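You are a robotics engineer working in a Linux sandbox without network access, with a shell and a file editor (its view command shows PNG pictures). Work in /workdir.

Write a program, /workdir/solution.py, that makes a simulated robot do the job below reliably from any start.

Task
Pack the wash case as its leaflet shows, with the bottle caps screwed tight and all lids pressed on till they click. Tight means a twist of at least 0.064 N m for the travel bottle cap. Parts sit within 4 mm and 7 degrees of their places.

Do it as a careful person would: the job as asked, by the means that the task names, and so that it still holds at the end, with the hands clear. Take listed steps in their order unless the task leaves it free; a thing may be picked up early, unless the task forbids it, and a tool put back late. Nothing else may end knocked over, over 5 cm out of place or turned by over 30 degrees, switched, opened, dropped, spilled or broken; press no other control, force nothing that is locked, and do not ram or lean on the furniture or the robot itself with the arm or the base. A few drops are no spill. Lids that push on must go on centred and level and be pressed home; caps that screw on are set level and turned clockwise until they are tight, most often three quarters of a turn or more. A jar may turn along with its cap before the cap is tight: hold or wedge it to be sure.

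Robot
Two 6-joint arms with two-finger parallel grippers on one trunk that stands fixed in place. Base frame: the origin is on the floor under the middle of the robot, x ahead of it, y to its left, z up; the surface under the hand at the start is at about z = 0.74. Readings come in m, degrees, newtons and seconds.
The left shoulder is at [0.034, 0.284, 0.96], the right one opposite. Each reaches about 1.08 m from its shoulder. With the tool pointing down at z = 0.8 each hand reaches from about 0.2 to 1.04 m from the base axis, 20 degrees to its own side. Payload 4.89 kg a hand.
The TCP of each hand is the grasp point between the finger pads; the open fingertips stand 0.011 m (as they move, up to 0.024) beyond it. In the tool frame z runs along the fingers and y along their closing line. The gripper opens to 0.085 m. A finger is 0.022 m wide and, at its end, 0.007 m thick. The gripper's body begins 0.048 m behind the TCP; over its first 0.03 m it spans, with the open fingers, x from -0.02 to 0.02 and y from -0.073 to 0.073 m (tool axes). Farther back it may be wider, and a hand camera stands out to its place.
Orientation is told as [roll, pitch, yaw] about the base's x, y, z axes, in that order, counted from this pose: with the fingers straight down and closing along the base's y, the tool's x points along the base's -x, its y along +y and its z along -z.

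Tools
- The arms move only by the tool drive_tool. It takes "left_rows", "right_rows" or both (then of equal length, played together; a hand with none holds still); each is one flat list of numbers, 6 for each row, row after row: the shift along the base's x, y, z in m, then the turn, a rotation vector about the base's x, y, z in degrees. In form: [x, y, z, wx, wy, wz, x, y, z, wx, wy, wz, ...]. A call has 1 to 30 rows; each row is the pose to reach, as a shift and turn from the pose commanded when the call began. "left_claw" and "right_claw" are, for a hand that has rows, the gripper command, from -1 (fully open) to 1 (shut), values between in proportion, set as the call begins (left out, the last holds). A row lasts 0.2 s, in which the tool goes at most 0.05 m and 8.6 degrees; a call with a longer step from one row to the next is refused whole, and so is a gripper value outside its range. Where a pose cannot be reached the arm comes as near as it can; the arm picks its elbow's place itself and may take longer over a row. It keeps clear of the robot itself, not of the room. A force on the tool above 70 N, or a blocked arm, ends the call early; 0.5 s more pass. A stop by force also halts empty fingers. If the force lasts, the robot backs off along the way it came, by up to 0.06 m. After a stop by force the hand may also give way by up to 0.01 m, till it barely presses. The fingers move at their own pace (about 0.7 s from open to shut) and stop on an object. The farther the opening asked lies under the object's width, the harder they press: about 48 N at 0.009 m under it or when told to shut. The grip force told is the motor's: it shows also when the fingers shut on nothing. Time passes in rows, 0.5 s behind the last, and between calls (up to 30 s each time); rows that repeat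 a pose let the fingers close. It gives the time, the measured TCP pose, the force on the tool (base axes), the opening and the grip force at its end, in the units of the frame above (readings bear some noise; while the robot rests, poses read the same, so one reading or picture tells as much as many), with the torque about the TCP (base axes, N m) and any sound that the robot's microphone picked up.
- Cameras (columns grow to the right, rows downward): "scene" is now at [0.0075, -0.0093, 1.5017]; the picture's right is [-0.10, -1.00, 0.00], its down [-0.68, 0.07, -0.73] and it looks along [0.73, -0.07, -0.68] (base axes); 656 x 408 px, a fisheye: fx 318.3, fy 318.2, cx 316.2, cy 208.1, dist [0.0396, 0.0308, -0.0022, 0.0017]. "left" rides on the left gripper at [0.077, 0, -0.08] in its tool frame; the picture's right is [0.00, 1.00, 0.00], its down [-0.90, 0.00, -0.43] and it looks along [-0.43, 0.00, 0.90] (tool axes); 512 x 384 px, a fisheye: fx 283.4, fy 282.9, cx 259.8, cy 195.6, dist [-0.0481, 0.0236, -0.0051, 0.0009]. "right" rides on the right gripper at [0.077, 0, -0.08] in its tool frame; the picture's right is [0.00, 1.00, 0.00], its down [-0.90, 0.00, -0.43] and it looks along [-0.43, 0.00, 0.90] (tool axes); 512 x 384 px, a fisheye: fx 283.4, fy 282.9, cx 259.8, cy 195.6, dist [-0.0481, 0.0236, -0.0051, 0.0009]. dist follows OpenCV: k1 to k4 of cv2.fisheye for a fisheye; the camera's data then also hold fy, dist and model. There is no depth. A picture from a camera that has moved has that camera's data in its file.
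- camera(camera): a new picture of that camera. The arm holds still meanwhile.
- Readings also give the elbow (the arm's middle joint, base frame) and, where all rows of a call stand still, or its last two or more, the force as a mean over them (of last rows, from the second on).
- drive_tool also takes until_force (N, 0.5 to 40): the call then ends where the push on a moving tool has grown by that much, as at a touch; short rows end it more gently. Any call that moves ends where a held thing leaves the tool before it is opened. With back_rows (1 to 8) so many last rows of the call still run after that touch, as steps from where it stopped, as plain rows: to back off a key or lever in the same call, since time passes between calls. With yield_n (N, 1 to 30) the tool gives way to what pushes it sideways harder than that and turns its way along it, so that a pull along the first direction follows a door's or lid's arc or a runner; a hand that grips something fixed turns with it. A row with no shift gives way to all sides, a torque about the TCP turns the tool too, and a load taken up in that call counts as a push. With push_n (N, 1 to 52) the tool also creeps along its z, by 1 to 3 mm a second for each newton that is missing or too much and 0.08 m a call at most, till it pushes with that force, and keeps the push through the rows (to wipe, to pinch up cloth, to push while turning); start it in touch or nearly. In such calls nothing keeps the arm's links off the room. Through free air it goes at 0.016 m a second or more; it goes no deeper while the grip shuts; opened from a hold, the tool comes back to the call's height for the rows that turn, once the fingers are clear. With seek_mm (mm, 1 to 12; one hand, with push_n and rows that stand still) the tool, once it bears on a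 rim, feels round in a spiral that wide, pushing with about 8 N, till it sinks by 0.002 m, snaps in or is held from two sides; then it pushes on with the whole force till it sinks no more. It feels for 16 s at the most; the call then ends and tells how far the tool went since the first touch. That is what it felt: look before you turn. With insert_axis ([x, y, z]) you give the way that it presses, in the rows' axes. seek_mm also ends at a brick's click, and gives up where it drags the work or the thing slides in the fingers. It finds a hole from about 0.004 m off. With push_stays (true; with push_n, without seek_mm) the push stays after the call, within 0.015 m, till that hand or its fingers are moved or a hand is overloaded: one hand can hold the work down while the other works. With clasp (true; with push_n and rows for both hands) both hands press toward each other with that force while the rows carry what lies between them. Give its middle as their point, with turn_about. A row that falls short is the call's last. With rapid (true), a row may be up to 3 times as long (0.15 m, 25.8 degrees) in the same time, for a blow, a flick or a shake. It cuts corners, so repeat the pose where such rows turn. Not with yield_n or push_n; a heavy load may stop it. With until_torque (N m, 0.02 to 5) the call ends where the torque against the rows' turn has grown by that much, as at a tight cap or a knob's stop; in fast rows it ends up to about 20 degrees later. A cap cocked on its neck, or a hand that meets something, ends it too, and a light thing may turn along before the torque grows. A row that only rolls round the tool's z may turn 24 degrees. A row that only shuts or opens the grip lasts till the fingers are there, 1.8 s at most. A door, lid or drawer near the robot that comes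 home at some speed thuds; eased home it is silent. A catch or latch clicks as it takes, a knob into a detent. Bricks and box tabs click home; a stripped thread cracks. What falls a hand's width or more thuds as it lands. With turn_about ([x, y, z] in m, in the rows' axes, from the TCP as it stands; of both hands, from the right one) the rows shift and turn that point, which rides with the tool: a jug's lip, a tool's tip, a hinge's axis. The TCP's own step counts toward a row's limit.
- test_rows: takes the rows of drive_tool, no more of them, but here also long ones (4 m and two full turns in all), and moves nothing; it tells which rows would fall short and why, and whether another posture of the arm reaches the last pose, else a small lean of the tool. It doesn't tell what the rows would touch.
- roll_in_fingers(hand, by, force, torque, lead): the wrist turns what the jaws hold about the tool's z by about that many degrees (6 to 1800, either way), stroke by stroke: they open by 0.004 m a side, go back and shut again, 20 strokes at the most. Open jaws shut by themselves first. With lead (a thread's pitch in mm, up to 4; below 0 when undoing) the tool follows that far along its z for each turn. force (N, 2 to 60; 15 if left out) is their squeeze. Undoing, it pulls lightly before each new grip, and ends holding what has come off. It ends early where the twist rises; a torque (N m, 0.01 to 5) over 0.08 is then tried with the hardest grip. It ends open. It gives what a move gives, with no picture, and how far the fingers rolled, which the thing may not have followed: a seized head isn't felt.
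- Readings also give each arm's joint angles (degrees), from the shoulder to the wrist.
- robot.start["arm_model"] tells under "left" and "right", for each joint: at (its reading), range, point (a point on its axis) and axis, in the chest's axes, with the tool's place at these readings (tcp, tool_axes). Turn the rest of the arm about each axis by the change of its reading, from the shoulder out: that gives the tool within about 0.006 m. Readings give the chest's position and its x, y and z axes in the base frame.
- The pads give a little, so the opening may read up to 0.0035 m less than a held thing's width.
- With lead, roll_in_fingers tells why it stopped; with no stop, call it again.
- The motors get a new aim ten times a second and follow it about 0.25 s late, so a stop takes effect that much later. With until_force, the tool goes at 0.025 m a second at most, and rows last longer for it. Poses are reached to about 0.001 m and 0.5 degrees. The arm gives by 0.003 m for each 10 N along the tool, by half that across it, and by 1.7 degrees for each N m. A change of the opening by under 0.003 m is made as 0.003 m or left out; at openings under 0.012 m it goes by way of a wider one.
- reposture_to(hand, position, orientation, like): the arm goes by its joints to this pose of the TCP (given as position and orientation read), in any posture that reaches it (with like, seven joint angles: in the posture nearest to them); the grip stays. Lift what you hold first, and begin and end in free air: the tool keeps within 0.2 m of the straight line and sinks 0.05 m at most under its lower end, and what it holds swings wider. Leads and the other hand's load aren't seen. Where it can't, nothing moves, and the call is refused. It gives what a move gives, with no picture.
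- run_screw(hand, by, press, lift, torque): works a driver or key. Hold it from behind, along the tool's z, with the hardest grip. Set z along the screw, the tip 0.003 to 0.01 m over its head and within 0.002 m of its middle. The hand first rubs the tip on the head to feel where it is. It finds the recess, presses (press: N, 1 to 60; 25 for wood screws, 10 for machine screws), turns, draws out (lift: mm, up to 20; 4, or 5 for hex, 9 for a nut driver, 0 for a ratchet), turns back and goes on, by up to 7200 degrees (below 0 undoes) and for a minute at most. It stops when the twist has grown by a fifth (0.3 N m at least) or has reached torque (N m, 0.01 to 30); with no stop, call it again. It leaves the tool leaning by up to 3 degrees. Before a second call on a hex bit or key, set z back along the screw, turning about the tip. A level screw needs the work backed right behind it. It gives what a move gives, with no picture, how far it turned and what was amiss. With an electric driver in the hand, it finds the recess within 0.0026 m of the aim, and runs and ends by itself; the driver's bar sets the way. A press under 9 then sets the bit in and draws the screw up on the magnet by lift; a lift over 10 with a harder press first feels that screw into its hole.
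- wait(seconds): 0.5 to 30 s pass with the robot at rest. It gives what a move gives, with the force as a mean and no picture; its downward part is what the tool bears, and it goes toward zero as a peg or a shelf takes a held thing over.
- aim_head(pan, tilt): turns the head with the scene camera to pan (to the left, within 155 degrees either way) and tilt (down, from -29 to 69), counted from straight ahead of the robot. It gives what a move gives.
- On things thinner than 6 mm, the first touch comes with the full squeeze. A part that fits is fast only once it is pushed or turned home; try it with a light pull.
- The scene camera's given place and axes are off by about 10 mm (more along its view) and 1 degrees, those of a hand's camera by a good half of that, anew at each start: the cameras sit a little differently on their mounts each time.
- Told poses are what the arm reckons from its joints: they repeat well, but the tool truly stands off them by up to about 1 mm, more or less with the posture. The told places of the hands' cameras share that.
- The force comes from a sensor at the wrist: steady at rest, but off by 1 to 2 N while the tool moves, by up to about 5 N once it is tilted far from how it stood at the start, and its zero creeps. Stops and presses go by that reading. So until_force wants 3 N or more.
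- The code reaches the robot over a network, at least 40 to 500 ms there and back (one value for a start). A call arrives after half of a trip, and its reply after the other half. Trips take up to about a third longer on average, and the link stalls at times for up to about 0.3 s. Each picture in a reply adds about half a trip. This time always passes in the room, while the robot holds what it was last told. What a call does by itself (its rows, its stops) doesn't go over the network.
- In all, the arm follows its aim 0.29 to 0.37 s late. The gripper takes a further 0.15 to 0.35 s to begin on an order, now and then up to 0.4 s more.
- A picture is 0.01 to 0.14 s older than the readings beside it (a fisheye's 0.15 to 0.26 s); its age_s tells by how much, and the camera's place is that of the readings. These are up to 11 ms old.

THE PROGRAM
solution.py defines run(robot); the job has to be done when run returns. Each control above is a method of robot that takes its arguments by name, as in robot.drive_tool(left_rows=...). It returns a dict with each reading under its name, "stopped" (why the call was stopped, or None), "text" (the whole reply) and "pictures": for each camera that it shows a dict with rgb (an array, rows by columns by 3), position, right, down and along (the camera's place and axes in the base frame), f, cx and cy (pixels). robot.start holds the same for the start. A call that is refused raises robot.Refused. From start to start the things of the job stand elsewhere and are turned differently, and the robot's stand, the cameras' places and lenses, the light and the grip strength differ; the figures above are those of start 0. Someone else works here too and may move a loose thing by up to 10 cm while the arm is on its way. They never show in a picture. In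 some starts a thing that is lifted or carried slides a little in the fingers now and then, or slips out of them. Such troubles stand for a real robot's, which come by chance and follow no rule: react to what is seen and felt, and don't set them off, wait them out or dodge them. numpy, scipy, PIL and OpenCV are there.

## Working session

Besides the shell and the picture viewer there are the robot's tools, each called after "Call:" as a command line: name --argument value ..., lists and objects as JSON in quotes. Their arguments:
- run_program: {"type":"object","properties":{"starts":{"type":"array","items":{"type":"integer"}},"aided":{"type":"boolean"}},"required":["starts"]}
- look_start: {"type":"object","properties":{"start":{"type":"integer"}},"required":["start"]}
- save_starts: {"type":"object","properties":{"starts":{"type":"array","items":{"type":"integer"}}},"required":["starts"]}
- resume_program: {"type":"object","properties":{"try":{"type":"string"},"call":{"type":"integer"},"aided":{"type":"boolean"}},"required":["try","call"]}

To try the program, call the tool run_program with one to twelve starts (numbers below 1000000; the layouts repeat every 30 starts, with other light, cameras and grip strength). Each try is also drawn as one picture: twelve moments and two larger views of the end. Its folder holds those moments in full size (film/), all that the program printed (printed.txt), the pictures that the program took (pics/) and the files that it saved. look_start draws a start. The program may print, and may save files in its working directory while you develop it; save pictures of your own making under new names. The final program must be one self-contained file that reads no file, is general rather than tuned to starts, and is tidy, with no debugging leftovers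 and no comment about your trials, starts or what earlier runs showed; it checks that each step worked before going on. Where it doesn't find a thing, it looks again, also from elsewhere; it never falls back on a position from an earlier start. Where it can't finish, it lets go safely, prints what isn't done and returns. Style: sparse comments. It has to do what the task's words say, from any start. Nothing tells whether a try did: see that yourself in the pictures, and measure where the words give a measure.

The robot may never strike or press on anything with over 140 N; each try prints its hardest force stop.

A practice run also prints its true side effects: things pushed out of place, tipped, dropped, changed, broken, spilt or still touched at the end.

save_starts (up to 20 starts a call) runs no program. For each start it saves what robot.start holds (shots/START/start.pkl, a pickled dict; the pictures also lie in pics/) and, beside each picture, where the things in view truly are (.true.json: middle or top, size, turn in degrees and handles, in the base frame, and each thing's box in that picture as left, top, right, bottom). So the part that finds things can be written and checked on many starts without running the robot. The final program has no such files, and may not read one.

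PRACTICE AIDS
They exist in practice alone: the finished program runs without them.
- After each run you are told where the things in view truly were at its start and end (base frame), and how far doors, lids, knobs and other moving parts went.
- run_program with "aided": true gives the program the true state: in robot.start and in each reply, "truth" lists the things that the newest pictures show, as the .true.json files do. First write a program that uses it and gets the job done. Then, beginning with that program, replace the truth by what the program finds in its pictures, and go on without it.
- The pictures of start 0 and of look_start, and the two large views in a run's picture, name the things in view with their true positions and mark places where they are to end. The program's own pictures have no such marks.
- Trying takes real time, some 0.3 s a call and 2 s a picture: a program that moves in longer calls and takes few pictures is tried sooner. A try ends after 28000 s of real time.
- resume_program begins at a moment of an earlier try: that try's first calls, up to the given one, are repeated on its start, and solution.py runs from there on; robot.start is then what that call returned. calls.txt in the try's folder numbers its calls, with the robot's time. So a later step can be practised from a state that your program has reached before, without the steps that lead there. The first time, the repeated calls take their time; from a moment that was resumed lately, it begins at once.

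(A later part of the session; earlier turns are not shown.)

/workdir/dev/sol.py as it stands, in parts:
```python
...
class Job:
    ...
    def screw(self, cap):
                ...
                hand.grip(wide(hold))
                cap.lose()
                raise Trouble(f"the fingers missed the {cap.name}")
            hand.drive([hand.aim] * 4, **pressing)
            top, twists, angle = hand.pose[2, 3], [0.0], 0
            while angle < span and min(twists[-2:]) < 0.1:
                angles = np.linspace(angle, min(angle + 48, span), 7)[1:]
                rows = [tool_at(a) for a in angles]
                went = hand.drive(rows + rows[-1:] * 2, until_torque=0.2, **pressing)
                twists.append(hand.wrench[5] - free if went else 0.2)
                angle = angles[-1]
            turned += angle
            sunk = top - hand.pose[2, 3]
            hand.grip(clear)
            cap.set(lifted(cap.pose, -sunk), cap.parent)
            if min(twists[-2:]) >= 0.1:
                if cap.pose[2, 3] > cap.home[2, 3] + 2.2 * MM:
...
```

```bash
cd /workdir; ls runs/017_start0 | head -30; sed -n 1,175p runs/017_start0/log.txt | cut -c1-260
```

```text
calls.txt
film
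film.png
log.txt
pics
printed.txt
solution.py
state26.pkl
state45.pkl
state64.pkl
state83.pkl
v
[   0    0.0] == calibrate right 
[   1    0.0]   l n6 d[-105.    75.5   -1.3] w[ 0.  -0.1  0. ]  -> p [ 419.7  270.  1030. ] o [0. 0. 0.] F [ 0.3 -0.5  0.3] T [0.06, 0.01, -0.01] g85.1/0 
[   2    2.1]   r n11 d[321.8   29.75  -3.41] w[ 0.   0.  14.7]  -> p [ 881.8 -204.6  981.9] o [-0.1 -0.1 14.5] F [-1.3  0.4  0.1] T [-0.08, -0.18, -0.01] g85.1/0 
[   3    5.0] picture right
[   4    5.0]   r n7 d[-129.82 -130.76    0.12] w[ 0.02  0.04 -7.66]  -> p [ 751.4 -335.1  982.5] o [0.  0.1 6.9] F [-0.1  0.5 -0.8] T [-0.08, -0.02, 0.01] g85.1/0 
[   5    7.3] picture right
[   6    7.3]   r n11 d[ 39.2  326.31  14.4 ] w[ 0.01 -0.03 22.39]  -> p [790.8  -8.7 997. ] o [ 0.1  0.2 29.2] F [-0.9  0.4 -0.5] T [-0.04, -0.16, 0.01] g85.1/0 
[   7   10.5] picture right
[   8   10.5]   r n15 d[  9.66 -26.88 -97.74] w[ -0.06  -0.05 -99.73]  -> p [800.6 -35.8 899.4] o [  0.   -0.2 -70.3] F [-0.3  0.3  0.3] T [-0.06, -0.07, 0.04] g85.1/0 
[   9   14.4] picture right
[  10   14.4]   r n15 d[17.05 45.8  -0.09] w[ 0.02  0.06 99.96]  -> p [817.6  10.1 898.8] o [-0.1 -0.1 29.6] F [-0.4  0.2 -0.5] T [-0.03, -0.07, 0.0] g85.1/0 
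[  11   18.3] picture right
[  12   18.3]   r n15 d[-48.01   8.82   0.09] w[-0.03  0.04 99.99]  -> p [769.9  19.2 899.5] o [ -0.1  -0.1 129.8] F [ 0.1 -0.1 -0.1] T [0.01, 0.01, 0.01] g85.1/0 
[  13   22.1] picture right
[  13   22.1] == calibrate left 
[  14   22.1]   r n18 d[-349.72 -288.98  130.78] w[  -0.02    0.05 -129.65]  -> p [ 420.3 -270.2 1030.1] o [0.  0.1 0.1] F [-0.5  0.2 -0.3] T [-0.02, -0.07, 0.01] g85.1/0 
[  15   26.8]   l n11 d[333.85  19.12 -47.71] w[  0.     0.   -10.68]  -> p [753.7 288.5 982.2] o [  0.1   0.  -10.7] F [ 0.4  0.  -0.1] T [-0.02, 0.05, 0.0] g85.1/0 
[  16   29.7] picture left
[  17   29.7]   l n6 d[146.46  12.56  -1.48] w[-1.33 -7.89  2.65]  -> p [900.  301.9 980.6] o [ 0.2 -8.1 -8.2] F [ 0.4 -0.1 -0.1] T [0.01, 0.05, -0.01] g85.1/0 
[  18   31.8] picture left
[  19   31.8]   l n11 d[-111.3  -311.58   16.03] w[  2.62   7.65 -22.42]  -> p [788.5 -10.3 996.4] o [  0.    0.1 -30.4] F [0.3 0.  0.1] T [-0.02, 0.04, -0.03] g85.1/0 
[  20   34.9] picture left
[  21   34.9]   l n15 d[-28.4  -24.43 -97.56] w[  -0.03   -0.01 -100.33]  -> p [760.2 -34.5 899.1] o [  -0.2   -0.1 -130.7] F [-0.1  0.   0. ] T [0.0, -0.02, -0.01] g85.1/0 
[  22   38.8] picture left
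[  23   38.8]   l n15 d[48.26  7.79 -0.  ] w[ 0.04 -0.06 99.96]  -> p [808.9 -26.3 898.9] o [ -0.1   0.1 -30.8] F [-0.1 -0.2 -0.1] T [0.01, -0.03, -0.02] g85.1/0 
[  24   42.7] picture left
[  25   42.7]   l n15 d[-16.14  46.01   0.06] w[ 0.04 -0.02 99.99]  -> p [792.9  19.7 899.3] o [-0.1  0.  69.1] F [0.2 0.1 1.2] T [-0.03, 0.02, -0.01] g85.1/0 
[  26   46.5] picture left
[  26   46.5] ######## pack shampoo bottle cpu 7
[  26   46.5] == find wash case shampoo bottle
[  26   46.5] == pick shampoo bottle left Hold(width=36, tips=42, yaw=0.0, aside=0.0, cost=0.0) angles [-90.   6.   0.] cost 0.3
[  27   46.5]   l n23 d[-15.33 349.79  -9.03] w[   1.59    8.33 -159.11] t_claw=-0.176 -> p [777.4 369.6 890. ] o [  0.1   6.2 -90.1] F [ 0.  -0.4 -0.1] T [0.06, -0.02, -0.02] g50.4/0 
[  28   57.4] picture left
[  28   57.4]    fit toothbrush tube give6 1/1=0.17 move [-0.19 -0.08  0.  ] [ 0.  0. -0.]
[  28   57.4]    errs wash case:[-0.12  0.37  0.   -0.25]
[  29   57.4]   l n1 d[-0.62 -0.94  0.04] w[-0.06  0.03 -0.01]  -> p [777.2 368.3 890. ] o [  0.    6.2 -90.1] F [-0.1 -0.5 -0.3] T [0.07, -0.03, -0.01] g50.4/0 
[  30   58.5]   l n19 d[ -0.15   0.04 -83.94] w[-0.06  0.   -0.01] _force=7 -> p [777.  368.5 806.7] o [  0.    6.2 -90.1] F [ 0.2 -0.2  0.3] T [0.0, 0.0, -0.01] g50.4/0 
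[  31   62.9]   l n5 d[0. 0. 0.] w[0. 0. 0.] t_claw=0.341 -> p [777.  368.4 806.9] o [  0.    5.6 -90.1] F [ 0.2 -0.4  0.3] T [0.04, 0.0, -0.01] g35.6/29 
[  32   65.0]   l n9 d[  0.     0.   128.59] w[0. 0. 0.]  -> p [776.7 368.3 935. ] o [  0.    5.7 -90.1] F [ 0.5 -0.3 -0.6] T [0.04, 0.05, -0.01] g35.6/29 
[  33   67.5] picture left
[  33   67.5]    fit shampoo bottle give1.0 61/62=0.91 move [-0.49 -0.05  0.15] [ 0.1  -0.02 -0.  ]
[  33   67.5]    fit shampoo bottle give5 61/61=0.92 move [-0.51  0.19  1.02] [-0.4   0.08  0.  ]
[  33   67.5]    fit conditioner bottle's cap give6 22/24=0.76 move [ 0.67 -1.67  0.  ] [ 0.  0. -0.]
[  33   67.5]    fit day cream pot's lid give6 10/10=0.67 move [-2.67 -7.22  0.  ] [ 0.  0. -0.]
[  33   67.5]    errs wash case:[-0.12  0.37  0.   -0.25] shampoo bottle:[-0.8  -0.81 -0.25]
[  33   67.5] == place left
[  33   67.5] == find wash case
[  34   67.5]   l n10 d[  33.64 -304.64   -0.18] w[ -0.4    0.25 -60.08]  -> p [810.6  63.  934.7] o [   0.1    5.3 -150.2] F [ 0.3  0.2 -0.4] T [-0.03, 0.04, -0.01] g35.6/29 
[  35   70.6] picture left
[  35   70.6]    fit shampoo bottle give1.0 63/63=0.93 move [-0.85  0.27  0.12] [-0.04 -0.07  0.  ]
[  35   70.6]    fit shampoo bottle give5 61/62=0.91 move [-0.75  0.33  0.7 ] [-0.16  0.29 -0.  ]
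[  35   70.6]    fit wash case give6 257/282=0.90 move [-1.78 -0.98  0.  ] [ 0.    0.   -0.04]
[  35   70.6]    errs wash case:[-0.12  0.37  0.   -0.25] shampoo bottle:[-1.91  0.06 -0.44]
[  36   70.6]   l n1 d[ 7.53  3.72 -0.1 ] w[0.1  0.04 0.01]  -> p [817.9  67.8 935. ] o [   0.     5.2 -150.2] F [-0.1  0.2 -0.1] T [-0.04, -0.03, -0.01] g35.6/28 
[  37   71.7]   l n8 d[  0.03  -0.16 -70.11] w[ 0.06 -0.05 -0.01]  -> p [817.9  67.9 864.7] o [   0.     5.3 -150.1] F [0.  0.1 0.7] T [-0.02, 0.0, -0.01] g35.6/29 
[  38   74.0] picture left
[  38   74.0]    fit shampoo bottle give1.0 60/63=0.88 move [ 0.52  0.01 -0.03] [-0.02  0.    0.  ]
[  38   74.0]    fit shampoo bottle give5 61/64=0.88 move [ 0.48 -0.02 -0.11] [-0.02 -0.01  0.  ]
[  38   74.0]    fit wash case give6 161/221=0.71 move [-1.96 -0.36  0.  ] [ 0.    0.   -0.47]
[  38   74.0]    errs wash case:[-2.08  0.01  0.   -0.72] shampoo bottle:[-1.11  0.02  0.53]
[  39   74.0]   l n7 d[ -1.87  -0.85 -19.99] w[ 0.06 -0.03 -0.5 ] _force=6 -> p [815.7  66.2 844.5] o [  -0.4    5.6 -150.7] F [0.1 0.3 0.1] T [-0.05, 0.01, 0.0] g35.6/29 
[  40   76.3]   l n2 d[ 0.12  0.12 -1.45] w[-0.1  -0.01 -0.  ]  -> p [815.8  67.2 843.6] o [  -0.4    5.6 -150.7] F [0.  0.1 0.2] T [-0.05, 0.01, 0.0] g35.6/29 
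[  41   77.4]   l n8 d[ 0.09 -0.18 -6.13] w[-0.1  -0.01 -0.  ]  -> p [815.8  66.8 836.9] o [   0.     5.3 -150.6] F [-0.1  0.2 -0.2] T [-0.05, -0.01, 0.0] g35.6/29 
[  42   79.7]   l n19 d[  0.   0. -26.] w[0. 0. 0.] _force=5 -> p [816.3  66.6 814.9] o [   0.     5.3 -150.6] F [ 0.3 -0.3  1.2] T [0.02, 0.03, 0.02] g35.6/29 stopped in row 19 (left hand): the force on the tool changed by as much as was asked; the commanded 
[  43   84.0]   l n5 d[0. 0. 0.] w[0. 0. 0.] t_claw=0.0471 -> p [816.4  66.6 814.9] o [   0.     5.3 -150.6] F [ 0.5 -0.2  0.2] T [0.02, 0.06, 0.02] g40.3/0 
[  44   86.1]   l n6 d[ 0.    0.   76.62] w[0. 0. 0.]  -> p [816.5  66.4 891.4] o [   0.     5.3 -150.6] F [-0.1 -0.7  0.2] T [0.09, -0.04, -0.01] g40.3/0 
[  45   88.0] picture left
[  45   88.0]    fit wash case give6 218/222=0.96 move [ 0.24 -0.77  0.  ] [0.   0.   0.25]
[  45   88.0]    errs wash case:[-1.84 -0.76  0.   -0.47]
[  45   88.0]    fit shampoo bottle give0.7 56/57=0.90 move [ 0.35 -0.13  0.  ] [ 0.  0. -0.]
[  45   88.0] ######## pack shower gel bottle cpu 8
[  45   88.0] == find wash case shower gel bottle
[  45   88.0] == pick shower gel bottle left Hold(width=36, tips=42, yaw=0.0, aside=0.0, cost=0.0) angles [0. 0. 0.] cost 0.0
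[  46   88.0]   l n21 d[-154.93  237.54   -2.39] w[ -6.96  -1.82 150.31] t_claw=-0.176 -> p [661.8 303.5 889.1] o [ 0.   0.1 -0.2] F [ 0.6 -0.1  0.4] T [-0.01, 0.08, -0.02] g50.4/0 
[  47   93.1] picture left
[  47   93.1]    errs wash case:[-1.84 -0.76  0.   -0.47]
[  48   93.1]   l n1 d[ 1.07  0.96 -0.  ] w[-0.   -0.03  0.01]  -> p [663.  304.6 889.2] o [ 0.   0.1 -0.2] F [ 0.1 -0.5 -0.2] T [0.07, 0.02, -0.02] g50.4/0 
[  49   94.2]   l n19 d[ -0.12   0.08 -84.  ] w[-0.   -0.03  0.01] _force=7 -> p [662.3 305.1 804.7] o [ 0.   0.1 -0.2] F [ 0.4 -0.1  0.3] T [0.0, 0.04, -0.01] g50.4/0 
[  50   98.7]   l n5 d[0. 0. 0.] w[0. 0. 0.] t_claw=0.341 -> p [662.3 305.1 804.8] o [ 0.1  0.1 -0.2] F [ 0.5 -0.1  0.3] T [0.0, 0.06, 0.0] g36.1/28 
[  51  100.9]   l n9 d[  0.    0.  127.8] w[0. 0. 0.]  -> p [662.5 305.  933. ] o [ 0.1  0.1 -0.2] F [-0.5 -0.3 -0.2] T [0.04, -0.09, -0.02] g36.1/28 
[  52  103.4] picture left
[  52  103.4]    fit shower gel bottle give1.0 61/63=0.90 move [ 0.18 -0.28  0.26] [-0.01  0.17 -0.  ]
[  52  103.4]    fit shower gel bottle give5 59/62=0.88 move [-0.13 -0.24  1.09] [-0.04 -0.42 -0.  ]
[  52  103.4]    fit conditioner bottle give6 13/20=0.52 move [ 0.92 -0.94  0.  ] [ 0.  0. -0.]
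[  52  103.4]    fit conditioner bottle's cap give6 7/7=0.58 move [ 0.79 -0.75  0.  ] [ 0.  0. -0.]
[  52  103.4]    errs wash case:[-1.84 -0.76  0.   -0.47] shower gel bottle:[-0.88 -0.25 -0.04]
[  52  103.4] == place left
[  52  103.4] == find wash case
[  53  103.4]   l n14 d[ 153.37 -289.2    -0.32] w[ -0.03  -0.16 -90.34]  -> p [816.   15.5 932.4] o [  0.2   0.  -90.4] F [ 0.2  0.  -0.2] T [-0.02, 0.02, -0.02] g36.1/29 
[  54  107.1] picture left
[  54  107.1]    fit shower gel bottle give1.0 58/63=0.85 move [-0.44  0.11  0.11] [ 0.04 -0.07 -0.  ]
[  54  107.1]    fit shower gel bottle give5 58/63=0.85 move [-0.4   0.28  0.67] [-0.4  -0.07 -0.  ]
[  54  107.1]    fit wash case give6 159/161=0.96 move [0.45 0.5  0.  ] [0.   0.   0.16]
[  54  107.1]    fit soap give6 2/2=0.29 move [-0.76 -1.41  0.  ] [ 0.    0.   -0.44]
[  54  107.1]    errs wash case:[-1.39 -0.27  0.   -0.31] shower gel bottle:[-0.7  -0.08  0.47]
[  55  107.1]   l n1 d[ 0.87  0.6  -0.07] w[-0.06  0.1   0.12]  -> p [816.7  16.6 932.3] o [  0.1   0.  -90.4] F [ 0.1 -0.2 -0.1] T [0.01, 0.0, -0.03] g36.1/29 
[  56  108.2]   l n8 d[  0.03  -0.1  -69.96] w[-0.03  0.02  0.01]  -> p [816.8  16.7 862.5] o [  0.2   0.  -90.4] F [ 0.  -0.4  0.5] T [0.03, -0.01, 0.0] g36.1/29 
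[  57  110.5] picture left
[  57  110.5]    fit shower gel bottle give1.0 58/63=0.85 move [0.15 0.04 0.12] [ 0.07 -0.01  0.  ]
[  57  110.5]    fit shower gel bottle give5 58/63=0.85 move [0.19 0.26 0.55] [-0.18 -0.02 -0.  ]
[  57  110.5]    fit wash case give6 116/124=0.90 move [-0.18  0.14  0.  ] [0.   0.   0.03]
[  57  110.5]    fit soap give6 16/25=0.53 move [ -3.45 -14.52   0.  ] [ 0.    0.   -7.08]
[  57  110.5]    errs wash case:[-1.58 -0.13  0.   -0.28] shower gel bottle:[-1.76 -0.89  0.69]
[  58  110.5]   l n7 d[ -0.34   0.07 -20.14] w[-0.11  0.06  0.04] _force=6 -> p [816.8  16.8 841.6] o [  0.1  -0.5 -90.4] F [-0.8 -0.2 -0.1] T [0.03, -0.13, -0.03] g36.1/29 
[  59  112.8]   l n2 d[-0.1  -0.1  -1.29] w[0.09 0.02 0.02]  -> p [816.8  16.7 841. ] o [  0.1  -0.5 -90.4] F [ 0.1 -0.4 -0.2] T [0.05, 0.0, -0.01] g36.1/29 
[  60  113.8]   l n8 d[-0.1  -0.07 -6.06] w[0.09 0.02 0.02]  -> p [816.6  16.7 834.8] o [  0.1  -0.5 -90.4] F [ 0.  -0.2 -0.1] T [0.01, -0.01, 0.01] g36.1/28 
[  61  116.1]   l n19 d[  0.   0. -26.] w[0. 0. 0.] _force=5 -> p [816.8  16.6 812.9] o [  0.1  -0.5 -90.4] F [0.  0.  0.3] T [-0.02, 0.01, -0.01] g36.1/28 stopped in row 19 (left hand): the force on the tool changed by as much as was asked; the commanded pose
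[  62  120.5]   l n5 d[0. 0. 0.] w[0. 0. 0.] t_claw=0.0471 -> p [816.8  16.6 812.9] o [  0.1  -0.5 -90.4] F [0. 0. 0.] T [-0.01, -0.01, -0.01] g40.3/0 
[  63  122.5]   l n6 d[ 0.    0.   77.85] w[0. 0. 0.]  -> p [817.   16.3 890.2] o [  0.1  -0.5 -90.4] F [ 0.3 -0.7 -0.1] T [0.08, 0.01, -0.03] g40.3/0 
[  64  124.4] picture left
[  64  124.4]    fit wash case give6 194/196=0.97 move [-0.29 -0.17  0.  ] [ 0.    0.   -0.18]
[  64  124.4]    errs wash case:[-1.87 -0.3   0.   -0.46]
[  64  124.4]    fit shower gel bottle give0.7 51/56=0.84 move [ 0.3  -0.06  0.  ] [0. 0. 0.]
[  64  124.4] ######## pack conditioner bottle cpu 9
[  64  124.4] == find wash case conditioner bottle
[  64  124.4] == pick conditioner bottle left Hold(width=36, tips=42, yaw=0.0, aside=0.0, cost=0.0) angles [30.  0.  0.] cost 0.2
[  65  124.4]   l n17 d[-26.4  194.41  -1.49] w[  0.2    0.58 120.25] t_claw=-0.176 -> p [789.9 211.  888.8] o [-0.2 -0.1 29.9] F [ 0.1 -1.2  0.1] T [0.14, 0.01, -0.02] g50.4/0 
[  66  128.7] picture left
[  66  128.7]    fit wash case give6 57/62=0.85 move [ 0.08 -0.36  0.  ] [ 0.    0.   -0.02]
[  66  128.7]    errs wash case:[-1.87 -0.3   0.   -0.46]
[  67  128.7]   l n1 d[ 0.15 -0.09  0.09] w[ 0.04  0.06 -0.01]  -> p [789.9 210.9 888.8] o [-0.2 -0.1 29.9] F [ 0.1 -0.9  0.1] T [0.11, 0.0, -0.02] g50.4/0 
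[  68  129.8]   l n19 d[  0.16  -0.01 -83.88] w[ 0.04  0.06 -0.01] _force=7 -> p [790.4 210.6 805.4] o [ 0.1  0.3 29.9] F [0.  0.  0.7] T [0.0, 0.01, 0.01] g50.4/0 
[  69  134.3]   l n5 d[0. 0. 0.] w[0. 0. 0.] t_claw=0.341 -> p [790.4 210.6 805.6] o [ 0.1  0.3 29.8] F [0.1 0.  0.7] T [0.0, 0.01, 0.0] g35.3/28 
[  70  136.4]   l n9 d[  0.     0.   128.39] w[0. 0. 0.]  -> p [790.8 210.6 934.1] o [ 0.1  0.3 29.8] F [ 0.1 -0.4 -0.5] T [0.03, 0.01, -0.02] g35.3/28 
[  71  139.0] picture left
[  71  139.0]    fit conditioner bottle give1.0 54/60=0.83 move [-0.15 -0.04  0.22] [ 0.02  0.23 -0.  ]
[  71  139.0]    fit conditioner bottle give5 55/60=0.85 move [-0.67 -0.22  1.74] [ 0.52 -0.69 -0.  ]
[  71  139.0]    errs wash case:[-1.87 -0.3   0.   -0.46] conditioner bottle:[-1.06 -0.35  0.22]
[  71  139.0] == place left
[  71  139.0] == find wash case
[  72  139.0]   l n12 d[  24.6  -247.47   -0.37] w[ 0.01 -0.1  79.64]  -> p [814.9 -36.8 933.5] o [  0.    0.  109.4] F [-0.1 -0.1 -0.4] T [0.0, -0.03, -0.02] g35.3/29 
[  73  142.3] picture left
[  73  142.3]    fit conditioner bottle give1.0 53/60=0.82 move [0.03 0.84 0.08] [-0.06  0.07  0.  ]
[  73  142.3]    fit conditioner bottle give5 52/60=0.80 move [0.02 0.78 0.39] [0.2 0.2 0. ]
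[  73  142.3]    fit wash case give6 181/187=0.94 move [0.43 0.32 0.  ] [0.   0.   0.15]
[  73  142.3]    errs wash case:[-1.44  0.02  0.   -0.31] conditioner bottle:[-1.05  0.36  0.7 ]
[  74  142.3]   l n1 d[ 0.52 -0.64 -0.12] w[ 0.03 -0.1   0.18]  -> p [816.1 -37.1 933.6] o [  0.    0.  109.4] F [ 0.3 -0.1  0.3] T [0.0, 0.03, -0.03] g35.3/28 
[  75  143.3]   l n8 d[ -0.15  -0.09 -70.09] w[-0.01 -0.04  0.07]  -> p [815.5 -37.5 863.1] o [ -0.3   0.1 109.9] F [ 0.2  0.2 -0.2] T [-0.05, 0.02, -0.01] g35.3/28 
[  76  145.6] picture left
[  76  145.6]    fit conditioner bottle give1.0 54/60=0.83 move [ 0.15 -0.31  0.05] [-0.03 -0.07 -0.  ]
[  76  145.6]    fit conditioner bottle give5 55/60=0.85 move [ 0.2  -0.38  0.18] [ 0.03 -0.1   0.  ]
[  76  145.6]    fit wash case give6 158/185=0.83 move [ 0.26 -0.21  0.  ] [0.   0.   0.03]
[  76  145.6]    errs wash case:[-1.18 -0.18  0.   -0.28] conditioner bottle:[-0.23  0.38  0.35]
[  77  145.6]   l n6 d[  0.24   0.11 -19.99] w[ 0.02  0.12 -0.05] _force=6 -> p [815.4 -37.6 842.6] o [ -0.3   0.1 109.9] F [ 0.2  0.  -0.3] T [-0.02, 0.03, -0.01] g35.3/28 
[  78  147.7]   l n2 d[ 0.12  0.09 -1.31] w[-0.    0.07 -0.07]  -> p [815.7 -37.5 841.7] o [  0.1  -0.1 109.9] F [ 0.1 -0.5 -0.2] T [0.03, -0.01, -0.03] g35.3/28 
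[  79  148.8]   l n7 d[ 0.03  0.06 -5.99] w[-0.02 -0.06 -0.07]  -> p [815.8 -37.5 835.4] o [  0.1  -0.1 109.4] F [ 0.4 -0.4  0.3] T [0.07, 0.03, -0.01] g35.3/28 
[  80  150.8]   l n19 d[  0.   0. -26.] w[0. 0. 0.] _force=5 -> p [816.2 -37.3 813.7] o [  0.1  -0.1 109.4] F [-0.1 -0.1  0.8] T [0.01, -0.02, 0.0] g35.3/29 stopped in row 19 (left hand): the force on the tool changed by as much as was asked; the commanded pos
[  81  155.2]   l n5 d[0. 0. 0.] w[0. 0. 0.] t_claw=0.0471 -> p [816.2 -37.4 813.8] o [  0.1  -0.1 109.4] F [-0.2 -0.2  0.2] T [0.02, -0.03, -0.01] g40.3/0 
[  82  157.3]   l n6 d[ 0.    0.   76.97] w[0. 0. 0.]  -> p [816.4 -37.4 890.4] o [  0.1  -0.1 109.4] F [-0.1 -0.1  0.8] T [0.01, -0.04, -0.02] g40.0/0 
[  83  159.2] picture left
[  83  159.2]    fit wash case give6 149/152=0.95 move [0.11 0.   0.  ] [ 0.    0.   -0.02]
[  83  159.2]    errs wash case:[-1.07 -0.18  0.   -0.3 ]
[  83  159.2]    fit conditioner bottle give0.7 50/56=0.82 move [0.06 0.22 0.  ] [0. 0. 0.]
[  83  159.2] ######## pack shampoo bottle's cap cpu 10
[  83  159.2] == find wash case shampoo bottle's cap
[  83  159.2] == pick shampoo bottle's cap left Hold(width=30, tips=6, yaw=0.0, aside=0.0, cost=0.0) angles [-120.   18.    0.] cost 1.7
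[  84  159.2]   l n22 d[-100.5   316.13    1.94] w[  -8.73   16.24 -161.96] t_claw=-0.0353 -> p [716.1 278.6 892.2] o [  0.1  12.9 -53.4] F [ 0.4 -0.7  0.3] T [0.08, 0.01, -0.03] g44.0/0 
[  85  164.7]   l n11 d[-41.11 129.32  -0.12] w[  5.55   0.34 -66.59] t_claw=-0.0353 -> p [674.7 407.9 892.2] o [  -0.1   18.2 -120.2] F [ 0.9 -0.3 -0.3] T [0.06, 0.08, 0.03] g44.0/0 
[  86  167.6] picture left
[  86  167.6]    fit day cream pot's lid give6 20/24=0.69 move [ 2.23 -9.79  0.  ] [ 0.  0. -0.]
[  86  167.6]    errs wash case:[-1.07 -0.18  0.   -0.3 ]
[  87  167.6]   l n1 d[-0.5  -0.65  0.06] w[-0.07  0.01  0.01]  -> p [674.8 407.1 892.2] o [  -0.1   18.2 -120.2] F [ 1.3 -0.6 -0.3] T [0.1, 0.13, 0.05] g44.0/0 
[  88  168.7]   l n27 d[  -0.19    0.09 -120.39] w[-0.07  0.01  0.01] _force=7 -> p [674.3 407.4 771.7] o [  -0.1   18.2 -120.2] F [ 0.8  0.3 -0.4] T [-0.01, 0.08, 0.02] g44.0/0 
[  89  174.7]   l n5 d[0. 0. 0.] w[0. 0. 0.] t_claw=0.482 -> p [674.3 407.7 772. ] o [   0.1   17.8 -120.1] F [ 0.4 -0.2 -0.2] T [0.03, 0.02, 0.01] g30.0/29 
[  90  176.8]   l n9 d[  0.     0.   128.13] w[0. 0. 0.]  -> p [674.  407.5 900.1] o [   0.1   17.8 -120.1] F [ 0.3 -0.2 -0.3] T [0.04, 0.02, 0.0] g30.0/28 
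[  91  179.3] picture left
[  91  179.3]    fit shampoo bottle's cap give1.0 56/59=0.88 move [-0.37  0.93  0.15] [ 0.05 -0.06 -0.  ]
[  91  179.3]    fit shampoo bottle's cap give5 56/59=0.88 move [-0.18  1.16  0.84] [ 0.02 -0.58  0.  ]
[  91  179.3]    errs wash case:[-1.07 -0.18  0.   -0.3 ] shampoo bottle's cap:[-0.98 -0.25  0.5 ]
[  91  179.3] == place left
[  91  179.3] == find wash case
[  92  179.3]   l n20 d[ 101.77 -231.55   -0.13] w[ -0.12  -0.26 162.85]  -> p [775.4 175.4 900.3] o [ 0.  17.7 42.8] F [ 0.  -0.2 -0.1] T [0.0, 0.0, -0.05] g30.0/28 
[  93  184.1]   l n9 d[ 35.62 -81.04  -0.05] w[ 0.07 -0.01 57.02]  -> p [811.   94.9 900.4] o [ 0.  17.9 99.6] F [-1.   0.   0.2] T [0.0, -0.09, 0.07] g30.0/29 
[  94  186.6] picture left
[  94  186.6]    fit shampoo bottle's cap give1.0 55/58=0.87 move [-0.51  0.57  0.17] [-0.08 -0.03 -0.  ]
```

```bash
cd /workdir; sed -n 176,290p runs/017_start0/log.txt | sed 's/stopped in row \([0-9]*\) .*hand): /STOP\1 /; s/push_n=/P/; s/torque=0.2//' | cut -c1-215
```

```text
[  94  186.6]    fit shampoo bottle's cap give5 56/57=0.90 move [-0.54  0.28  0.91] [-0.06  0.04 -0.  ]
[  94  186.6]    fit wash case give6 150/155=0.94 move [-0.5  -0.02  0.  ] [ 0.    0.   -0.05]
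[  94  186.6]    fit toothbrush tube give6 12/12=0.71 move [0.43 0.66 0.  ] [ 0.  0. -0.]
[  94  186.6]    errs wash case:[-1.57 -0.2   0.   -0.35] shampoo bottle's cap:[-0.18  0.3   0.99]
[  95  186.6]   l n1 d[  4.38 -24.68  -0.34] w[ 0.13  0.06 -0.04]  -> p [815.8  69.8 900.1] o [ 0.1 17.4 99.6] F [-0.1 -0.4  0.1] T [0.04, 0.01, 0.01] g30.0/29 
[  96  187.7]   l n4 d[ -0.01   0.11 -13.13] w[-0.07 -0.02  0.05]  -> p [816.   70.  886.3] o [ 0.  17.4 99.6] F [-0.4 -0.1  0.6] T [0.02, -0.04, 0.03] g30.0/29 
[  97  189.1] picture left
[  97  189.1]    fit shampoo bottle's cap give1.0 55/57=0.89 move [-0.26 -0.05  0.17] [-0.08 -0.02 -0.  ]
[  97  189.1]    fit shampoo bottle's cap give5 54/56=0.89 move [-0.27 -0.33  0.83] [-0.23  0.03 -0.  ]
[  97  189.1]    fit wash case give6 158/169=0.91 move [ 0.11 -0.18  0.  ] [0.   0.   0.02]
[  97  189.1]    errs wash case:[-1.46 -0.38  0.   -0.34] shampoo bottle's cap:[-0.47 -0.44  1.04]
[  97  189.1]    fit shampoo bottle give0.7 19/21=0.73 move [ 0.08 -0.45  0.  ] [0. 0. 0.]
[  98  189.1]   l n7 d[  0.29  -0.12 -20.06] w[0.01 0.04 0.04] _force=6 -> p [815.8  70.2 866.5] o [ 0.  17.4 99.6] F [-0.2  0.   0.3] T [0.0, -0.01, 0.02] g30.0/29 
[  99  191.4]   l n2 d[ 0.09 -0.06 -1.5 ] w[-0.05  0.02  0.03]  -> p [815.9  70.1 864.8] o [ 0.  17.4 99.6] F [-0.3 -0.2  0.6] T [0.05, -0.02, 0.03] g30.0/29 
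[ 100  192.5]   l n7 d[ 0.06 -0.03 -5.94] w[-0.05  0.02  0.03]  -> p [816.3  70.  858.9] o [ 0.  17.4 99.6] F [-0.4 -0.2  0.4] T [0.04, -0.04, 0.05] g30.0/28 
[ 101  194.5]   l n7 d[ 0.  0. -8.] w[0. 0. 0.] _force=5 -> p [816.1  70.2 854.9] o [ 0.  17.4 99.6] F [-0.4  0.7  0.5] T [-0.11, -0.03, 0.03] g30.0/29 STOP7 the force on the tool changed by as much as was asked; th
[ 102  196.5]   l n5 d[0. 0. 0.] w[0. 0. 0.] t_claw=0.188 -> p [816.   70.2 855. ] o [ 0.  17.4 99.6] F [-0.3  0.4 -0.1] T [-0.08, -0.03, 0.03] g34.7/0 
[ 103  198.6]   l n4 d[ 0.    0.   38.59] w[0. 0. 0.]  -> p [816.   70.2 893.1] o [ 0.  17.4 99.6] F [-0.2  0.4 -0.1] T [-0.08, -0.02, 0.01] g34.7/0 
[ 104  200.1] picture left
[ 104  200.1]    fit wash case give6 173/178=0.95 move [-0.1   0.21  0.  ] [ 0.    0.   -0.01]
[ 104  200.1]    errs wash case:[-1.56 -0.17  0.   -0.35] night cream pot:[-4.49  2.48 -0.1 ]
[ 104  200.1]    fit shampoo bottle's cap give0.7 88/90=0.93 move [0.21 0.67 0.  ] [0. 0. 0.]
[ 104  200.1] == find wash case
[ 104  200.1] == screw shampoo bottle's cap
[ 105  200.1]   l n11 d[ 0.68 -1.83 -3.29] w[14.78 10.21 49.66] t_claw=-0.0353 -> p [816.6  68.7 889.8] o [ -0.1   0.3 149.8] F [ 0.2 -0.6  0.4] T [0.09, 0.0, -0.01] g44.0/0 
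[ 106  203.2] picture left
[ 106  203.2]    fit wash case give6 169/182=0.90 move [-0.03 -0.7   0.  ] [ 0.    0.   -0.16]
[ 106  203.2]    fit conditioner bottle's cap give6 24/24=0.83 move [-0.42  0.35  0.  ] [ 0.  0. -0.]
[ 106  203.2]    errs wash case:[-1.59 -0.87  0.   -0.5 ] night cream pot:[-4.65  1.91 -0.1 ]
[ 106  203.2]    fit shampoo bottle's cap give0.7 89/90=0.94 move [-0.11  0.68  0.  ] [0. 0. 0.]
[ 107  203.2]   l n10 d[  0.11  -0.21 -37.29] w[ 0.02  0.09 -0.2 ] _force=7 -> p [817.3  68.6 852.7] o [  0.1  -0.2 149.3] F [ 0.2 -0.3  0. ] T [0.03, 0.0, -0.01] g44.0/0 
[ 108  206.0]   l n5 d[0. 0. 0.] w[0. 0. 0.] t_claw=1 -> p [817.3  68.6 852.9] o [  0.1  -0.2 149.2] F [-0.2 -0.3  0.1] T [0.05, -0.04, -0.01] g29.7/48 
[ 109  208.3]   l n4 d[0. 0. 0.] w[0. 0. 0.] P19 -> p [817.4  67.5 852.8] o [ -0.1   0.1 149.3] F [-3.8  0.5 19.6] T [0.05, 0.04, 0.02] g29.7/48 
[ 110  209.8]   l n8 d[-0.15 -0.1   0.  ] w[ -0.03  -0.06 -47.94]  P19 -> p [817.1  67.5 852.3] o [ -0.3   0.5 101.7] F [-2.  -1.4 18.3] T [0.05, -0.07, 0.0] g29.7/48 
[ 111  212.0]   l n8 d[0. 0. 0.] w[  0.   0. -48.]  P19 -> p [817.4  67.5 851.6] o [-0.3  0.1 53.6] F [-1.2 -0.7 18.2] T [-0.18, 0.05, -0.01] g29.7/48 
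[ 112  214.3]   l n8 d[0. 0. 0.] w[  0.   0. -48.]  P19 -> p [817.4  67.6 851.1] o [-0.2 -0.2  5.4] F [-2.4 -0.8 19.4] T [0.02, -0.08, 0.0] g29.7/48 
[ 113  216.6]   l n8 d[0. 0. 0.] w[  0.   0. -48.]  P19 -> p [817.1  67.7 851. ] o [  0.1  -0.5 -42.3] F [-1.7 -1.  19.6] T [-0.04, 0.12, 0.0] g29.7/48 
[ 114  218.8]   l n8 d[0. 0. 0.] w[  0.   0. -48.]  P19 -> p [817.2  67.7 850.5] o [  0.3  -0.3 -90.4] F [-4.1 -1.1 18.3] T [0.09, 0.11, 0.0] g29.7/47 
[ 115  221.1]   l n8 d[0. 0. 0.] w[  0.   0. -48.]  P19 -> p [817.3  67.3 850. ] o [   0.3    0.1 -138.4] F [-3.6  1.3 18.1] T [0.07, 0.22, 0.0] g29.7/48 
[ 116  223.3]   l n8 d[0. 0. 0.] w[  0.   0. -42.]  P19 -> p [817.4  67.3 849.6] o [  0.2   0.3 179.6] F [-4.   0.  20.2] T [-0.06, 0.13, -0.01] g29.7/47 
[ 117  225.6]   l n5 d[0. 0. 0.] w[0. 0. 0.] t_claw=0.0941 -> p [817.3  67.4 849.6] o [  0.2   0.4 179.6] F [0.5 0.2 0.2] T [-0.05, 0.06, -0.02] g38.4/0 
[ 118  228.5]   l n22 d[-0.49  0.86 -0.09] w[ -0.53   0.37 164.9 ]  -> p [816.7  69.2 839.2] o [ -0.2  -0.5 -15.6] F [ 0.1 -0.4  0.3] T [0.04, 0.0, -0.01] g38.4/0 
[ 119  233.6]   l n23 d[0. 0. 0.] w[  0.   0. 165.]  -> p [816.8  69.1 838.7] o [ -0.2  -0.4 149.5] F [ 0.4 -0.2  0.3] T [0.01, 0.02, -0.01] g38.4/0 
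[ 120  238.9]   l n5 d[0. 0. 0.] w[0. 0. 0.] t_claw=1 -> p [816.7  68.9 838.8] o [ -0.1  -0.3 149.5] F [-0.1 -0.7  0.5] T [-0.01, 0.03, 0.0] g29.7/48 
[ 121  241.1]   l n4 d[0. 0. 0.] w[0. 0. 0.] P19 -> p [816.6  68.5 838.7] o [ -0.3  -0.2 149.5] F [-4.8  1.1 20.2] T [0.1, 0.16, 0.01] g29.7/48 
[ 122  242.6]   l n8 d[ 0.01 -0.84 10.81] w[ -0.45  -0.07 -48.  ]  P19 -> p [817.7  68.2 838.3] o [ -0.2   0.  101.6] F [-1.5  0.7 18.4] T [0.0, 0.0, -0.01] g29.7/48 
[ 123  245.7]   l n8 d[0. 0. 0.] w[  0.   0. -48.]  P19 -> p [818.1  67.7 838.3] o [-0.4  0.  53.6] F [-0.2  0.3 18.7] T [0.06, -0.05, 0.0] g29.7/48 
[ 124  248.7]   l n8 d[0. 0. 0.] w[  0.   0. -48.]  P19 -> p [817.8  67.4 838.2] o [-0.3 -0.3  5.4] F [-1.2 -0.8 18.9] T [-0.12, 0.16, -0.01] g29.7/48 
[ 125  251.8]   l n8 d[0. 0. 0.] w[  0.   0. -48.]  P19 -> p [817.6  66.6 838.5] o [  0.   -0.1 -42.3] F [-0.6 -2.1 19.7] T [-0.1, 0.22, -0.02] g29.7/48 
[ 126  254.8]   l n8 d[0. 0. 0.] w[  0.   0. -48.]  P19 -> p [817.1  66.9 838.4] o [  0.1   0.  -90.6] F [-2.9 -2.  20.1] T [-0.01, 0.31, -0.02] g29.7/48 
[ 127  257.9]   l n8 d[0. 0. 0.] w[  0.   0. -48.]  P19 -> p [816.7  67.5 838.1] o [   0.    -0.2 -138.4] F [-4.2 -1.4 18.7] T [0.09, 0.18, 0.0] g29.7/48 
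[ 128  261.4]   l n8 d[0. 0. 0.] w[  0.   0. -42.]  P19 -> p [816.5  67.7 838.1] o [  0.    0.2 179.3] F [-4.6  1.1 19.8] T [0.11, 0.19, -0.03] g29.7/48 
[ 129  265.2]   l n5 d[0. 0. 0.] w[0. 0. 0.] t_claw=0.0941 -> p [816.4  67.9 838.4] o [  0.    0.1 179.3] F [-0.1 -0.1  0.2] T [0.01, 0.0, -0.02] g38.1/0 
[ 130  268.1]   l n22 d[ 0.41  0.36 10.51] w[ -0.14   0.02 165.2 ]  -> p [816.7  68.7 837.8] o [  0.    0.  -15.1] F [-0.3 -0.9  0.8] T [0.12, -0.05, -0.02] g38.1/0 
[ 131  273.2]   l n23 d[0. 0. 0.] w[  0.   0. 165.]  -> p [816.7  68.8 838.3] o [  0.2  -0.2 149.7] F [-0.3 -0.1 -0.1] T [0.0, -0.04, -0.01] g38.1/0 
[ 132  278.5]   l n5 d[0. 0. 0.] w[0. 0. 0.] t_claw=1 -> p [816.7  68.4 838.2] o [  0.2  -0.2 149.7] F [-0.2 -0.1  0.3] T [-0.02, -0.01, -0.01] g29.1/48 
[ 133  280.6]   l n4 d[0. 0. 0.] w[0. 0. 0.] P19 -> p [816.6  68.2 838.1] o [  0.    0.  149.7] F [-4.6  1.7 19.8] T [0.06, 0.22, -0.01] g29.1/48 
[ 134  282.0]   l n8 d[ 0.11 -0.54 10.61] w[ -0.05  -0.29 -48.2 ]  P19 -> p [817.4  68.1 838.2] o [ -0.2   0.2 101.6] F [ 0.1  0.4 17.7] T [0.07, 0.29, 0.05] g29.1/48 
[ 135  285.1]   l n8 d[0. 0. 0.] w[  0.   0. -48.]  P19 -> p [817.9  67.8 838.2] o [-0.2  0.1 53.7] F [-0.9 -0.1 17.6] T [0.13, 0.11, 0.05] g29.1/48 
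[ 136  287.4]   l n8 d[0. 0. 0.] w[  0.   0. -48.]  P19 -> p [817.9  67.3 838.2] o [-0.2  0.   5.8] F [-0.7 -1.6 19.8] T [0.07, 0.21, 0.06] g29.1/48 
[ 137  290.0]   l n8 d[0. 0. 0.] w[  0.   0. -48.]  P19 -> p [818.3  67.5 838. ] o [ -0.2  -0.1 -42.5] F [-0.8 -1.5 19.4] T [-0.05, 0.11, 0.0] g29.1/48 
[ 138  292.3]   l n8 d[0. 0. 0.] w[  0.   0. -48.]  P19 -> p [817.3  66.9 838. ] o [  0.2  -0.1 -90.4] F [-1.4 -1.2 19.3] T [-0.01, 0.1, 0.0] g29.1/48 
[ 139  296.2]   l n8 d[0. 0. 0.] w[  0.   0. -48.]  P19 -> p [817.2  66.7 838. ] o [   0.     0.3 -138.5] F [-3.7 -0.8 20.3] T [-0.07, 0.25, 0.01] g29.1/47 
[ 140  299.2]   l n8 d[0. 0. 0.] w[  0.   0. -42.]  P19 -> p [817.  68. 838.] o [  0.1   0.2 179.5] F [-3.9 -0.8 18.1] T [0.08, 0.2, 0.0] g29.1/48 
[ 141  302.7]   l n5 d[0. 0. 0.] w[0. 0. 0.] t_claw=0.0941 -> p [817.3  67.8 837.2] o [  0.1   0.2 179.5] F [-0.5  0.1 -0.3] T [-0.01, -0.08, -0.02] g39.2/0 
[ 142  305.2]   l n22 d[-0.49  0.46 11.61] w[ -0.27   0.18 165.  ]  -> p [816.6  68.6 839.4] o [ -0.2   0.  -15.4] F [ 0.3  0.  -0.1] T [-0.01, 0.03, -0.02] g39.2/0 
[ 143  310.2]   l n23 d[0. 0. 0.] w[  0.   0. 165.]  -> p [816.7  68.7 839.4] o [  0.   -0.1 149.2] F [ 0.  -0.6  0. ] T [0.07, -0.01, -0.03] g39.2/0 
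[ 144  315.5]   l n5 d[0. 0. 0.] w[0. 0. 0.] t_claw=1 -> p [816.7  68.7 839.4] o [  0.   -0.1 149.2] F [ 0.  -0.5  0.3] T [0.05, 0.0, -0.04] g29.1/48 
[ 145  317.8]   l n4 d[0. 0. 0.] w[0. 0. 0.] P19 -> p [816.9  68.4 839. ] o [  0.    0.  149.2] F [-3.9  1.  20. ] T [0.1, 0.25, -0.03] g29.1/47 
[ 146  319.3]   l n8 d[ 0.11 -0.44  9.41] w[ -0.08  -0.06 -47.7 ]  P19 -> p [817.7  68.7 838.9] o [ -0.5   0.  101.9] F [-1.4  2.8 19.4] T [0.09, 0.23, -0.04] g29.1/48 
[ 147  321.9]   l n8 d[0. 0. 0.] w[  0.   0. -48.]  P19 -> p [818.6  68.7 838.5] o [-0.5 -0.2 53.7] F [ 1.   2.1 18.7] T [0.12, 0.01, 0.01] g29.1/48 
[ 148  325.0]   l n8 d[0. 0. 0.] w[  0.   0. -48.]  P19 -> p [818.8  67.7 838.6] o [-0.6 -0.6  5.9] F [ 2.8  0.2 18.2] T [0.03, -0.05, 0.03] g29.1/48 
[ 149  328.1]   l n8 d[0. 0. 0.] w[  0.   0. -48.]  P19 -> p [818.7  66.6 838.4] o [  0.   -0.5 -42.2] F [ 1.7 -2.8 18.9] T [-0.01, 0.01, 0.0] g29.1/48 
[ 150  331.5]   l n8 d[0. 0. 0.] w[  0.   0. -48.]  P19 -> p [817.4  66.2 838.1] o [  0.1  -0.2 -90.3] F [-0.1 -3.9 19.1] T [-0.08, 0.15, 0.01] g29.1/48 
[ 151  335.0]   l n8 d[0. 0. 0.] w[  0.   0. -48.]  P19 -> p [816.9  66.7 838.1] o [   0.    -0.1 -138.3] F [-3.7 -2.8 19.9] T [-0.05, 0.13, -0.01] g29.1/48 
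[ 152  338.5]   l n8 d[0. 0. 0.] w[  0.   0. -42.]  P19 -> p [816.8  67.6 838.1] o [ -0.1   0.2 179.8] F [-3.7  0.5 18.1] T [0.09, 0.21, 0.0] g29.1/48 
[ 153  341.9]   l n5 d[0. 0. 0.] w[0. 0. 0.] t_claw=0.0941 -> p [816.7  67.7 838.3] o [ -0.1   0.2 179.8] F [-0.1  0.   0. ] T [0.0, -0.04, -0.03] g39.2/0 
[ 154  344.8]   l n22 d[0.11 0.56 9.61] w[ -0.31  -0.1  164.7 ]  -> p [816.8  68.9 837.9] o [  0.   -0.1 -15.7] F [-0.6 -0.2  0. ] T [0.03, -0.12, -0.02] g39.2/0 
[ 155  349.9]   l n23 d[0. 0. 0.] w[  0.   0. 165.]  -> p [816.9  68.9 837.4] o [ -0.2  -0.2 149.4] F [ 0.3  0.  -0.1] T [0.0, 0.03, -0.01] g39.2/0 
[ 155  355.2] PRINT the shampoo bottle's cap does not get tight; trying again
[ 155  355.2] == find wash case
[ 155  355.2] == screw shampoo bottle's cap
[ 156  355.2]   l n3 d[ 0.    0.   53.48] w[ 0.  0. -0.]  -> p [817.1  68.9 890.9] o [ -0.2  -0.2 149.4] F [-0.3 -0.1 -0.6] T [-0.01, -0.05, -0.02] g39.2/0 
[ 157  356.5]   l n4 d[-0.15 -0.64 -0.8 ] w[-0.27 -0.07  0.1 ] t_claw=-0.0353 -> p [816.8  68.1 890. ] o [  0.2   0.  149.4] F [-0.5 -0.1  0.2] T [-0.02, -0.08, -0.03] g44.0/0 
[ 158  357.9] picture left
[ 158  357.9]    fit wash case give6 172/192=0.87 move [0.57 1.53 0.  ] [ 0.    0.   -1.25]
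[ 158  357.9]    fit conditioner bottle's cap give6 22/24=0.76 move [-0.45  0.55  0.  ] [ 0.  0. -0.]
[ 158  357.9]    errs wash case:[-1.02 -0.33  0.    0.25] night cream pot:[-4.51  2.07 -0.1 ]
[ 158  357.9]    fit shampoo bottle's cap give0.7 90/90=0.95 move [ 0.07 -0.4   0.  ] [0. 0. 0.]
[ 159  357.9]   l n11 d[  2.26   0.44 -42.15] w[ 0.05 -0.03 -1.22] _force=7 -> p [818.5  68.7 847.9] o [  0.1   0.3 148.4] F [-0.7 -0.4  0.4] T [0.05, -0.11, 0.0] g44.0/0 
[ 160  361.0]   l n5 d[0. 0. 0.] w[0. 0. 0.] t_claw=1 -> p [818.5  68.7 848.1] o [  0.    0.3 148.4] F [-0.5 -0.3  0.6] T [0.04, -0.11, -0.01] g29.7/48 
[ 161  363.3]   l n4 d[0. 0. 0.] w[0. 0. 0.] P19 -> p [818.5  68.3 847.9] o [ -0.1   0.5 148.4] F [-5.8  1.4 20.5] T [0.15, 0.02, 0.0] g29.7/48 
[ 162  364.8]   l n8 d[ 0.17 -0.02  0.  ] w[  0.09   0.03 -48.04]  P19 -> p [819.5  68.5 847.7] o [ -0.4   0.3 100.5] F [-2.4  2.  18.8] T [-0.03, 0.14, 0.03] g29.7/47 
[ 163  367.8]   l n8 d[0. 0. 0.] w[  0.   0. -48.]  P19 -> p [820.2  67.9 847.5] o [-0.5  0.  52.5] F [-2.2  0.5 19.3] T [0.1, 0.11, 0.04] g29.7/48 
[ 164  370.9]   l n8 d[0. 0. 0.] w[  0.   0. -48.]  P19 -> p [820.   67.9 847.4] o [-0.4 -0.5  4.3] F [-1.5 -1.2 19.4] T [0.03, 0.13, -0.01] g29.7/48 
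[ 165  373.6]   l n8 d[ 0. -0.  0.] w[  0.   0. -48.]  P19 -> p [820.   67.8 847.2] o [  0.   -0.5 -43.7] F [-1.9 -1.3 18.6] T [0.01, 0.04, -0.02] g29.7/48 
[ 166  377.4]   l n8 d[ 0. -0.  0.] w[  0.   0. -48.]  P19 -> p [819.4  67.7 847.2] o [  0.3  -0.3 -91.8] F [-2.  -1.  17.6] T [-0.03, 0.03, 0.0] g29.7/47 
[ 167  381.3]   l n8 d[-0. -0.  0.] w[  0.   0. -48.]  P19 -> p [819.4  68.2 847.2] o [   0.3    0.  -139.6] F [-2.2  0.  19.4] T [0.04, 0.08, -0.01] g29.7/47 
[ 168  384.7]   l n8 d[0. 0. 0.] w[  0.   0. -42.]  P19 -> p [819.6  68.1 847.1] o [  0.1   0.2 178.4] F [-1.6  0.6 18.3] T [0.08, 0.03, 0.01] g29.7/48 
[ 169  388.2]   l n5 d[0. 0. 0.] w[0. 0. 0.] t_claw=0.0941 -> p [819.6  68.2 846.4] o [  0.1   0.2 178.4] F [-0.1 -0.4  0.5] T [0.03, -0.03, -0.03] g38.4/0 
[ 170  390.7]   l n22 d[-0.53  0.45  0.71] w[ -0.26   0.19 164.85]  -> p [818.4  69.6 837.8] o [  0.   -0.3 -16.7] F [0.4 0.  0.3] T [0.0, 0.04, -0.03] g38.4/0 
[ 171  395.8]   l n23 d[-0. -0.  0.] w[  0.   0. 165.]  -> p [818.7  69.3 837.5] o [  0.   -0.4 148.1] F [-0.2 -0.2 -0.2] T [0.03, -0.03, -0.02] g38.4/0 
[ 172  401.0]   l n5 d[0. 0. 0.] w[0. 0. 0.] t_claw=1 -> p [818.6  69.3 838.3] o [  0.1  -0.3 148.1] F [-0.3  0.4  2. ] T [-0.07, -0.05, -0.01] g29.1/48 
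[ 173  403.3]   l n4 d[0. 0. 0.] w[0. 0. 0.] P19 -> p [818.7  69.4 838.3] o [  0.1  -0.2 148.1] F [-4.1  2.1 18.6] T [-0.05, 0.11, -0.03] g29.1/48 
[ 174  404.8]   l n8 d[ 0.37 -0.65  9.61] w[ -0.34  -0.23 -47.85]  P19 -> p [819.3  69.  838.1] o [ -0.4   0.  100.4] F [-0.3  2.2 18.6] T [0.14, 0.15, -0.01] g29.1/48 
[ 175  407.8]   l n8 d[0. 0. 0.] w[  0.   0. -48.]  P19 -> p [820.1  68.5 838.4] o [-0.4 -0.4 52.3] F [ 0.9  1.6 19.8] T [0.08, -0.04, 0.01] g29.1/48 
[ 176  411.3]   l n8 d[0. 0. 0.] w[  0.   0. -48.]  P19 -> p [820.7  67.9 838. ] o [-0.4 -0.3  4.4] F [ 1.9 -0.8 19.5] T [0.09, -0.01, 0.01] g29.1/48 
[ 177  414.8]   l n8 d[ 0. -0.  0.] w[  0.   0. -48.]  P19 -> p [820.5  67.5 838.3] o [ -0.1  -0.3 -43.5] F [-0.5 -1.7 19.6] T [0.06, 0.09, 0.02] g29.1/48 
[ 178  418.2]   l n8 d[ 0. -0.  0.] w[  0.   0. -48.]  P19 -> p [820.4  67.  838.3] o [  0.   -0.1 -91.6] F [-1.5 -1.6 19.3] T [0.06, 0.07, 0.0] g29.1/48 
[ 179  421.3]   l n8 d[-0. -0.  0.] w[  0.   0. -48.]  P19 -> p [818.9  67.1 838.2] o [   0.2    0.  -139.5] F [-3.  -1.1 18.7] T [0.01, 0.24, 0.02] g29.1/47 
[ 180  425.1]   l n8 d[0. 0. 0.] w[  0.   0. -42.]  P19 -> p [818.6  67.9 838.2] o [ -0.1   0.1 178.4] F [-3.5  1.2 19.6] T [0.08, 0.23, 0.02] g29.1/48 
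[ 181  428.6]   l n5 d[0. 0. 0.] w[0. 0. 0.] t_claw=0.0941 -> p [819.1  67.9 837.8] o [  0.    0.1 178.4] F [ 0.  -0.3 -0.1] T [0.03, -0.01, -0.01] g39.2/0 
[ 182  431.1]   l n22 d[-0.03  0.75  9.21] w[ -0.14   0.02 164.85]  -> p [819.   68.9 837.5] o [ -0.1   0.  -16.7] F [ 0.2 -0.3 -0.3] T [0.05, 0.0, -0.03] g39.2/0 
[ 183  436.2]   l n23 d[-0. -0.  0.] w[  0.   0. 165.]  -> p [819.1  69.  837.2] o [ -0.2  -0.1 148. ] F [ 0.   0.  -0.1] T [0.0, -0.03, -0.02] g39.2/0 
[ 184  441.4]   l n5 d[0. 0. 0.] w[0. 0. 0.] t_claw=1 -> p [819.1  69.1 837.9] o [ -0.2   0.  147.9] F [0.3 0.5 2.1] T [-0.05, -0.02, -0.01] g29.7/48 
```

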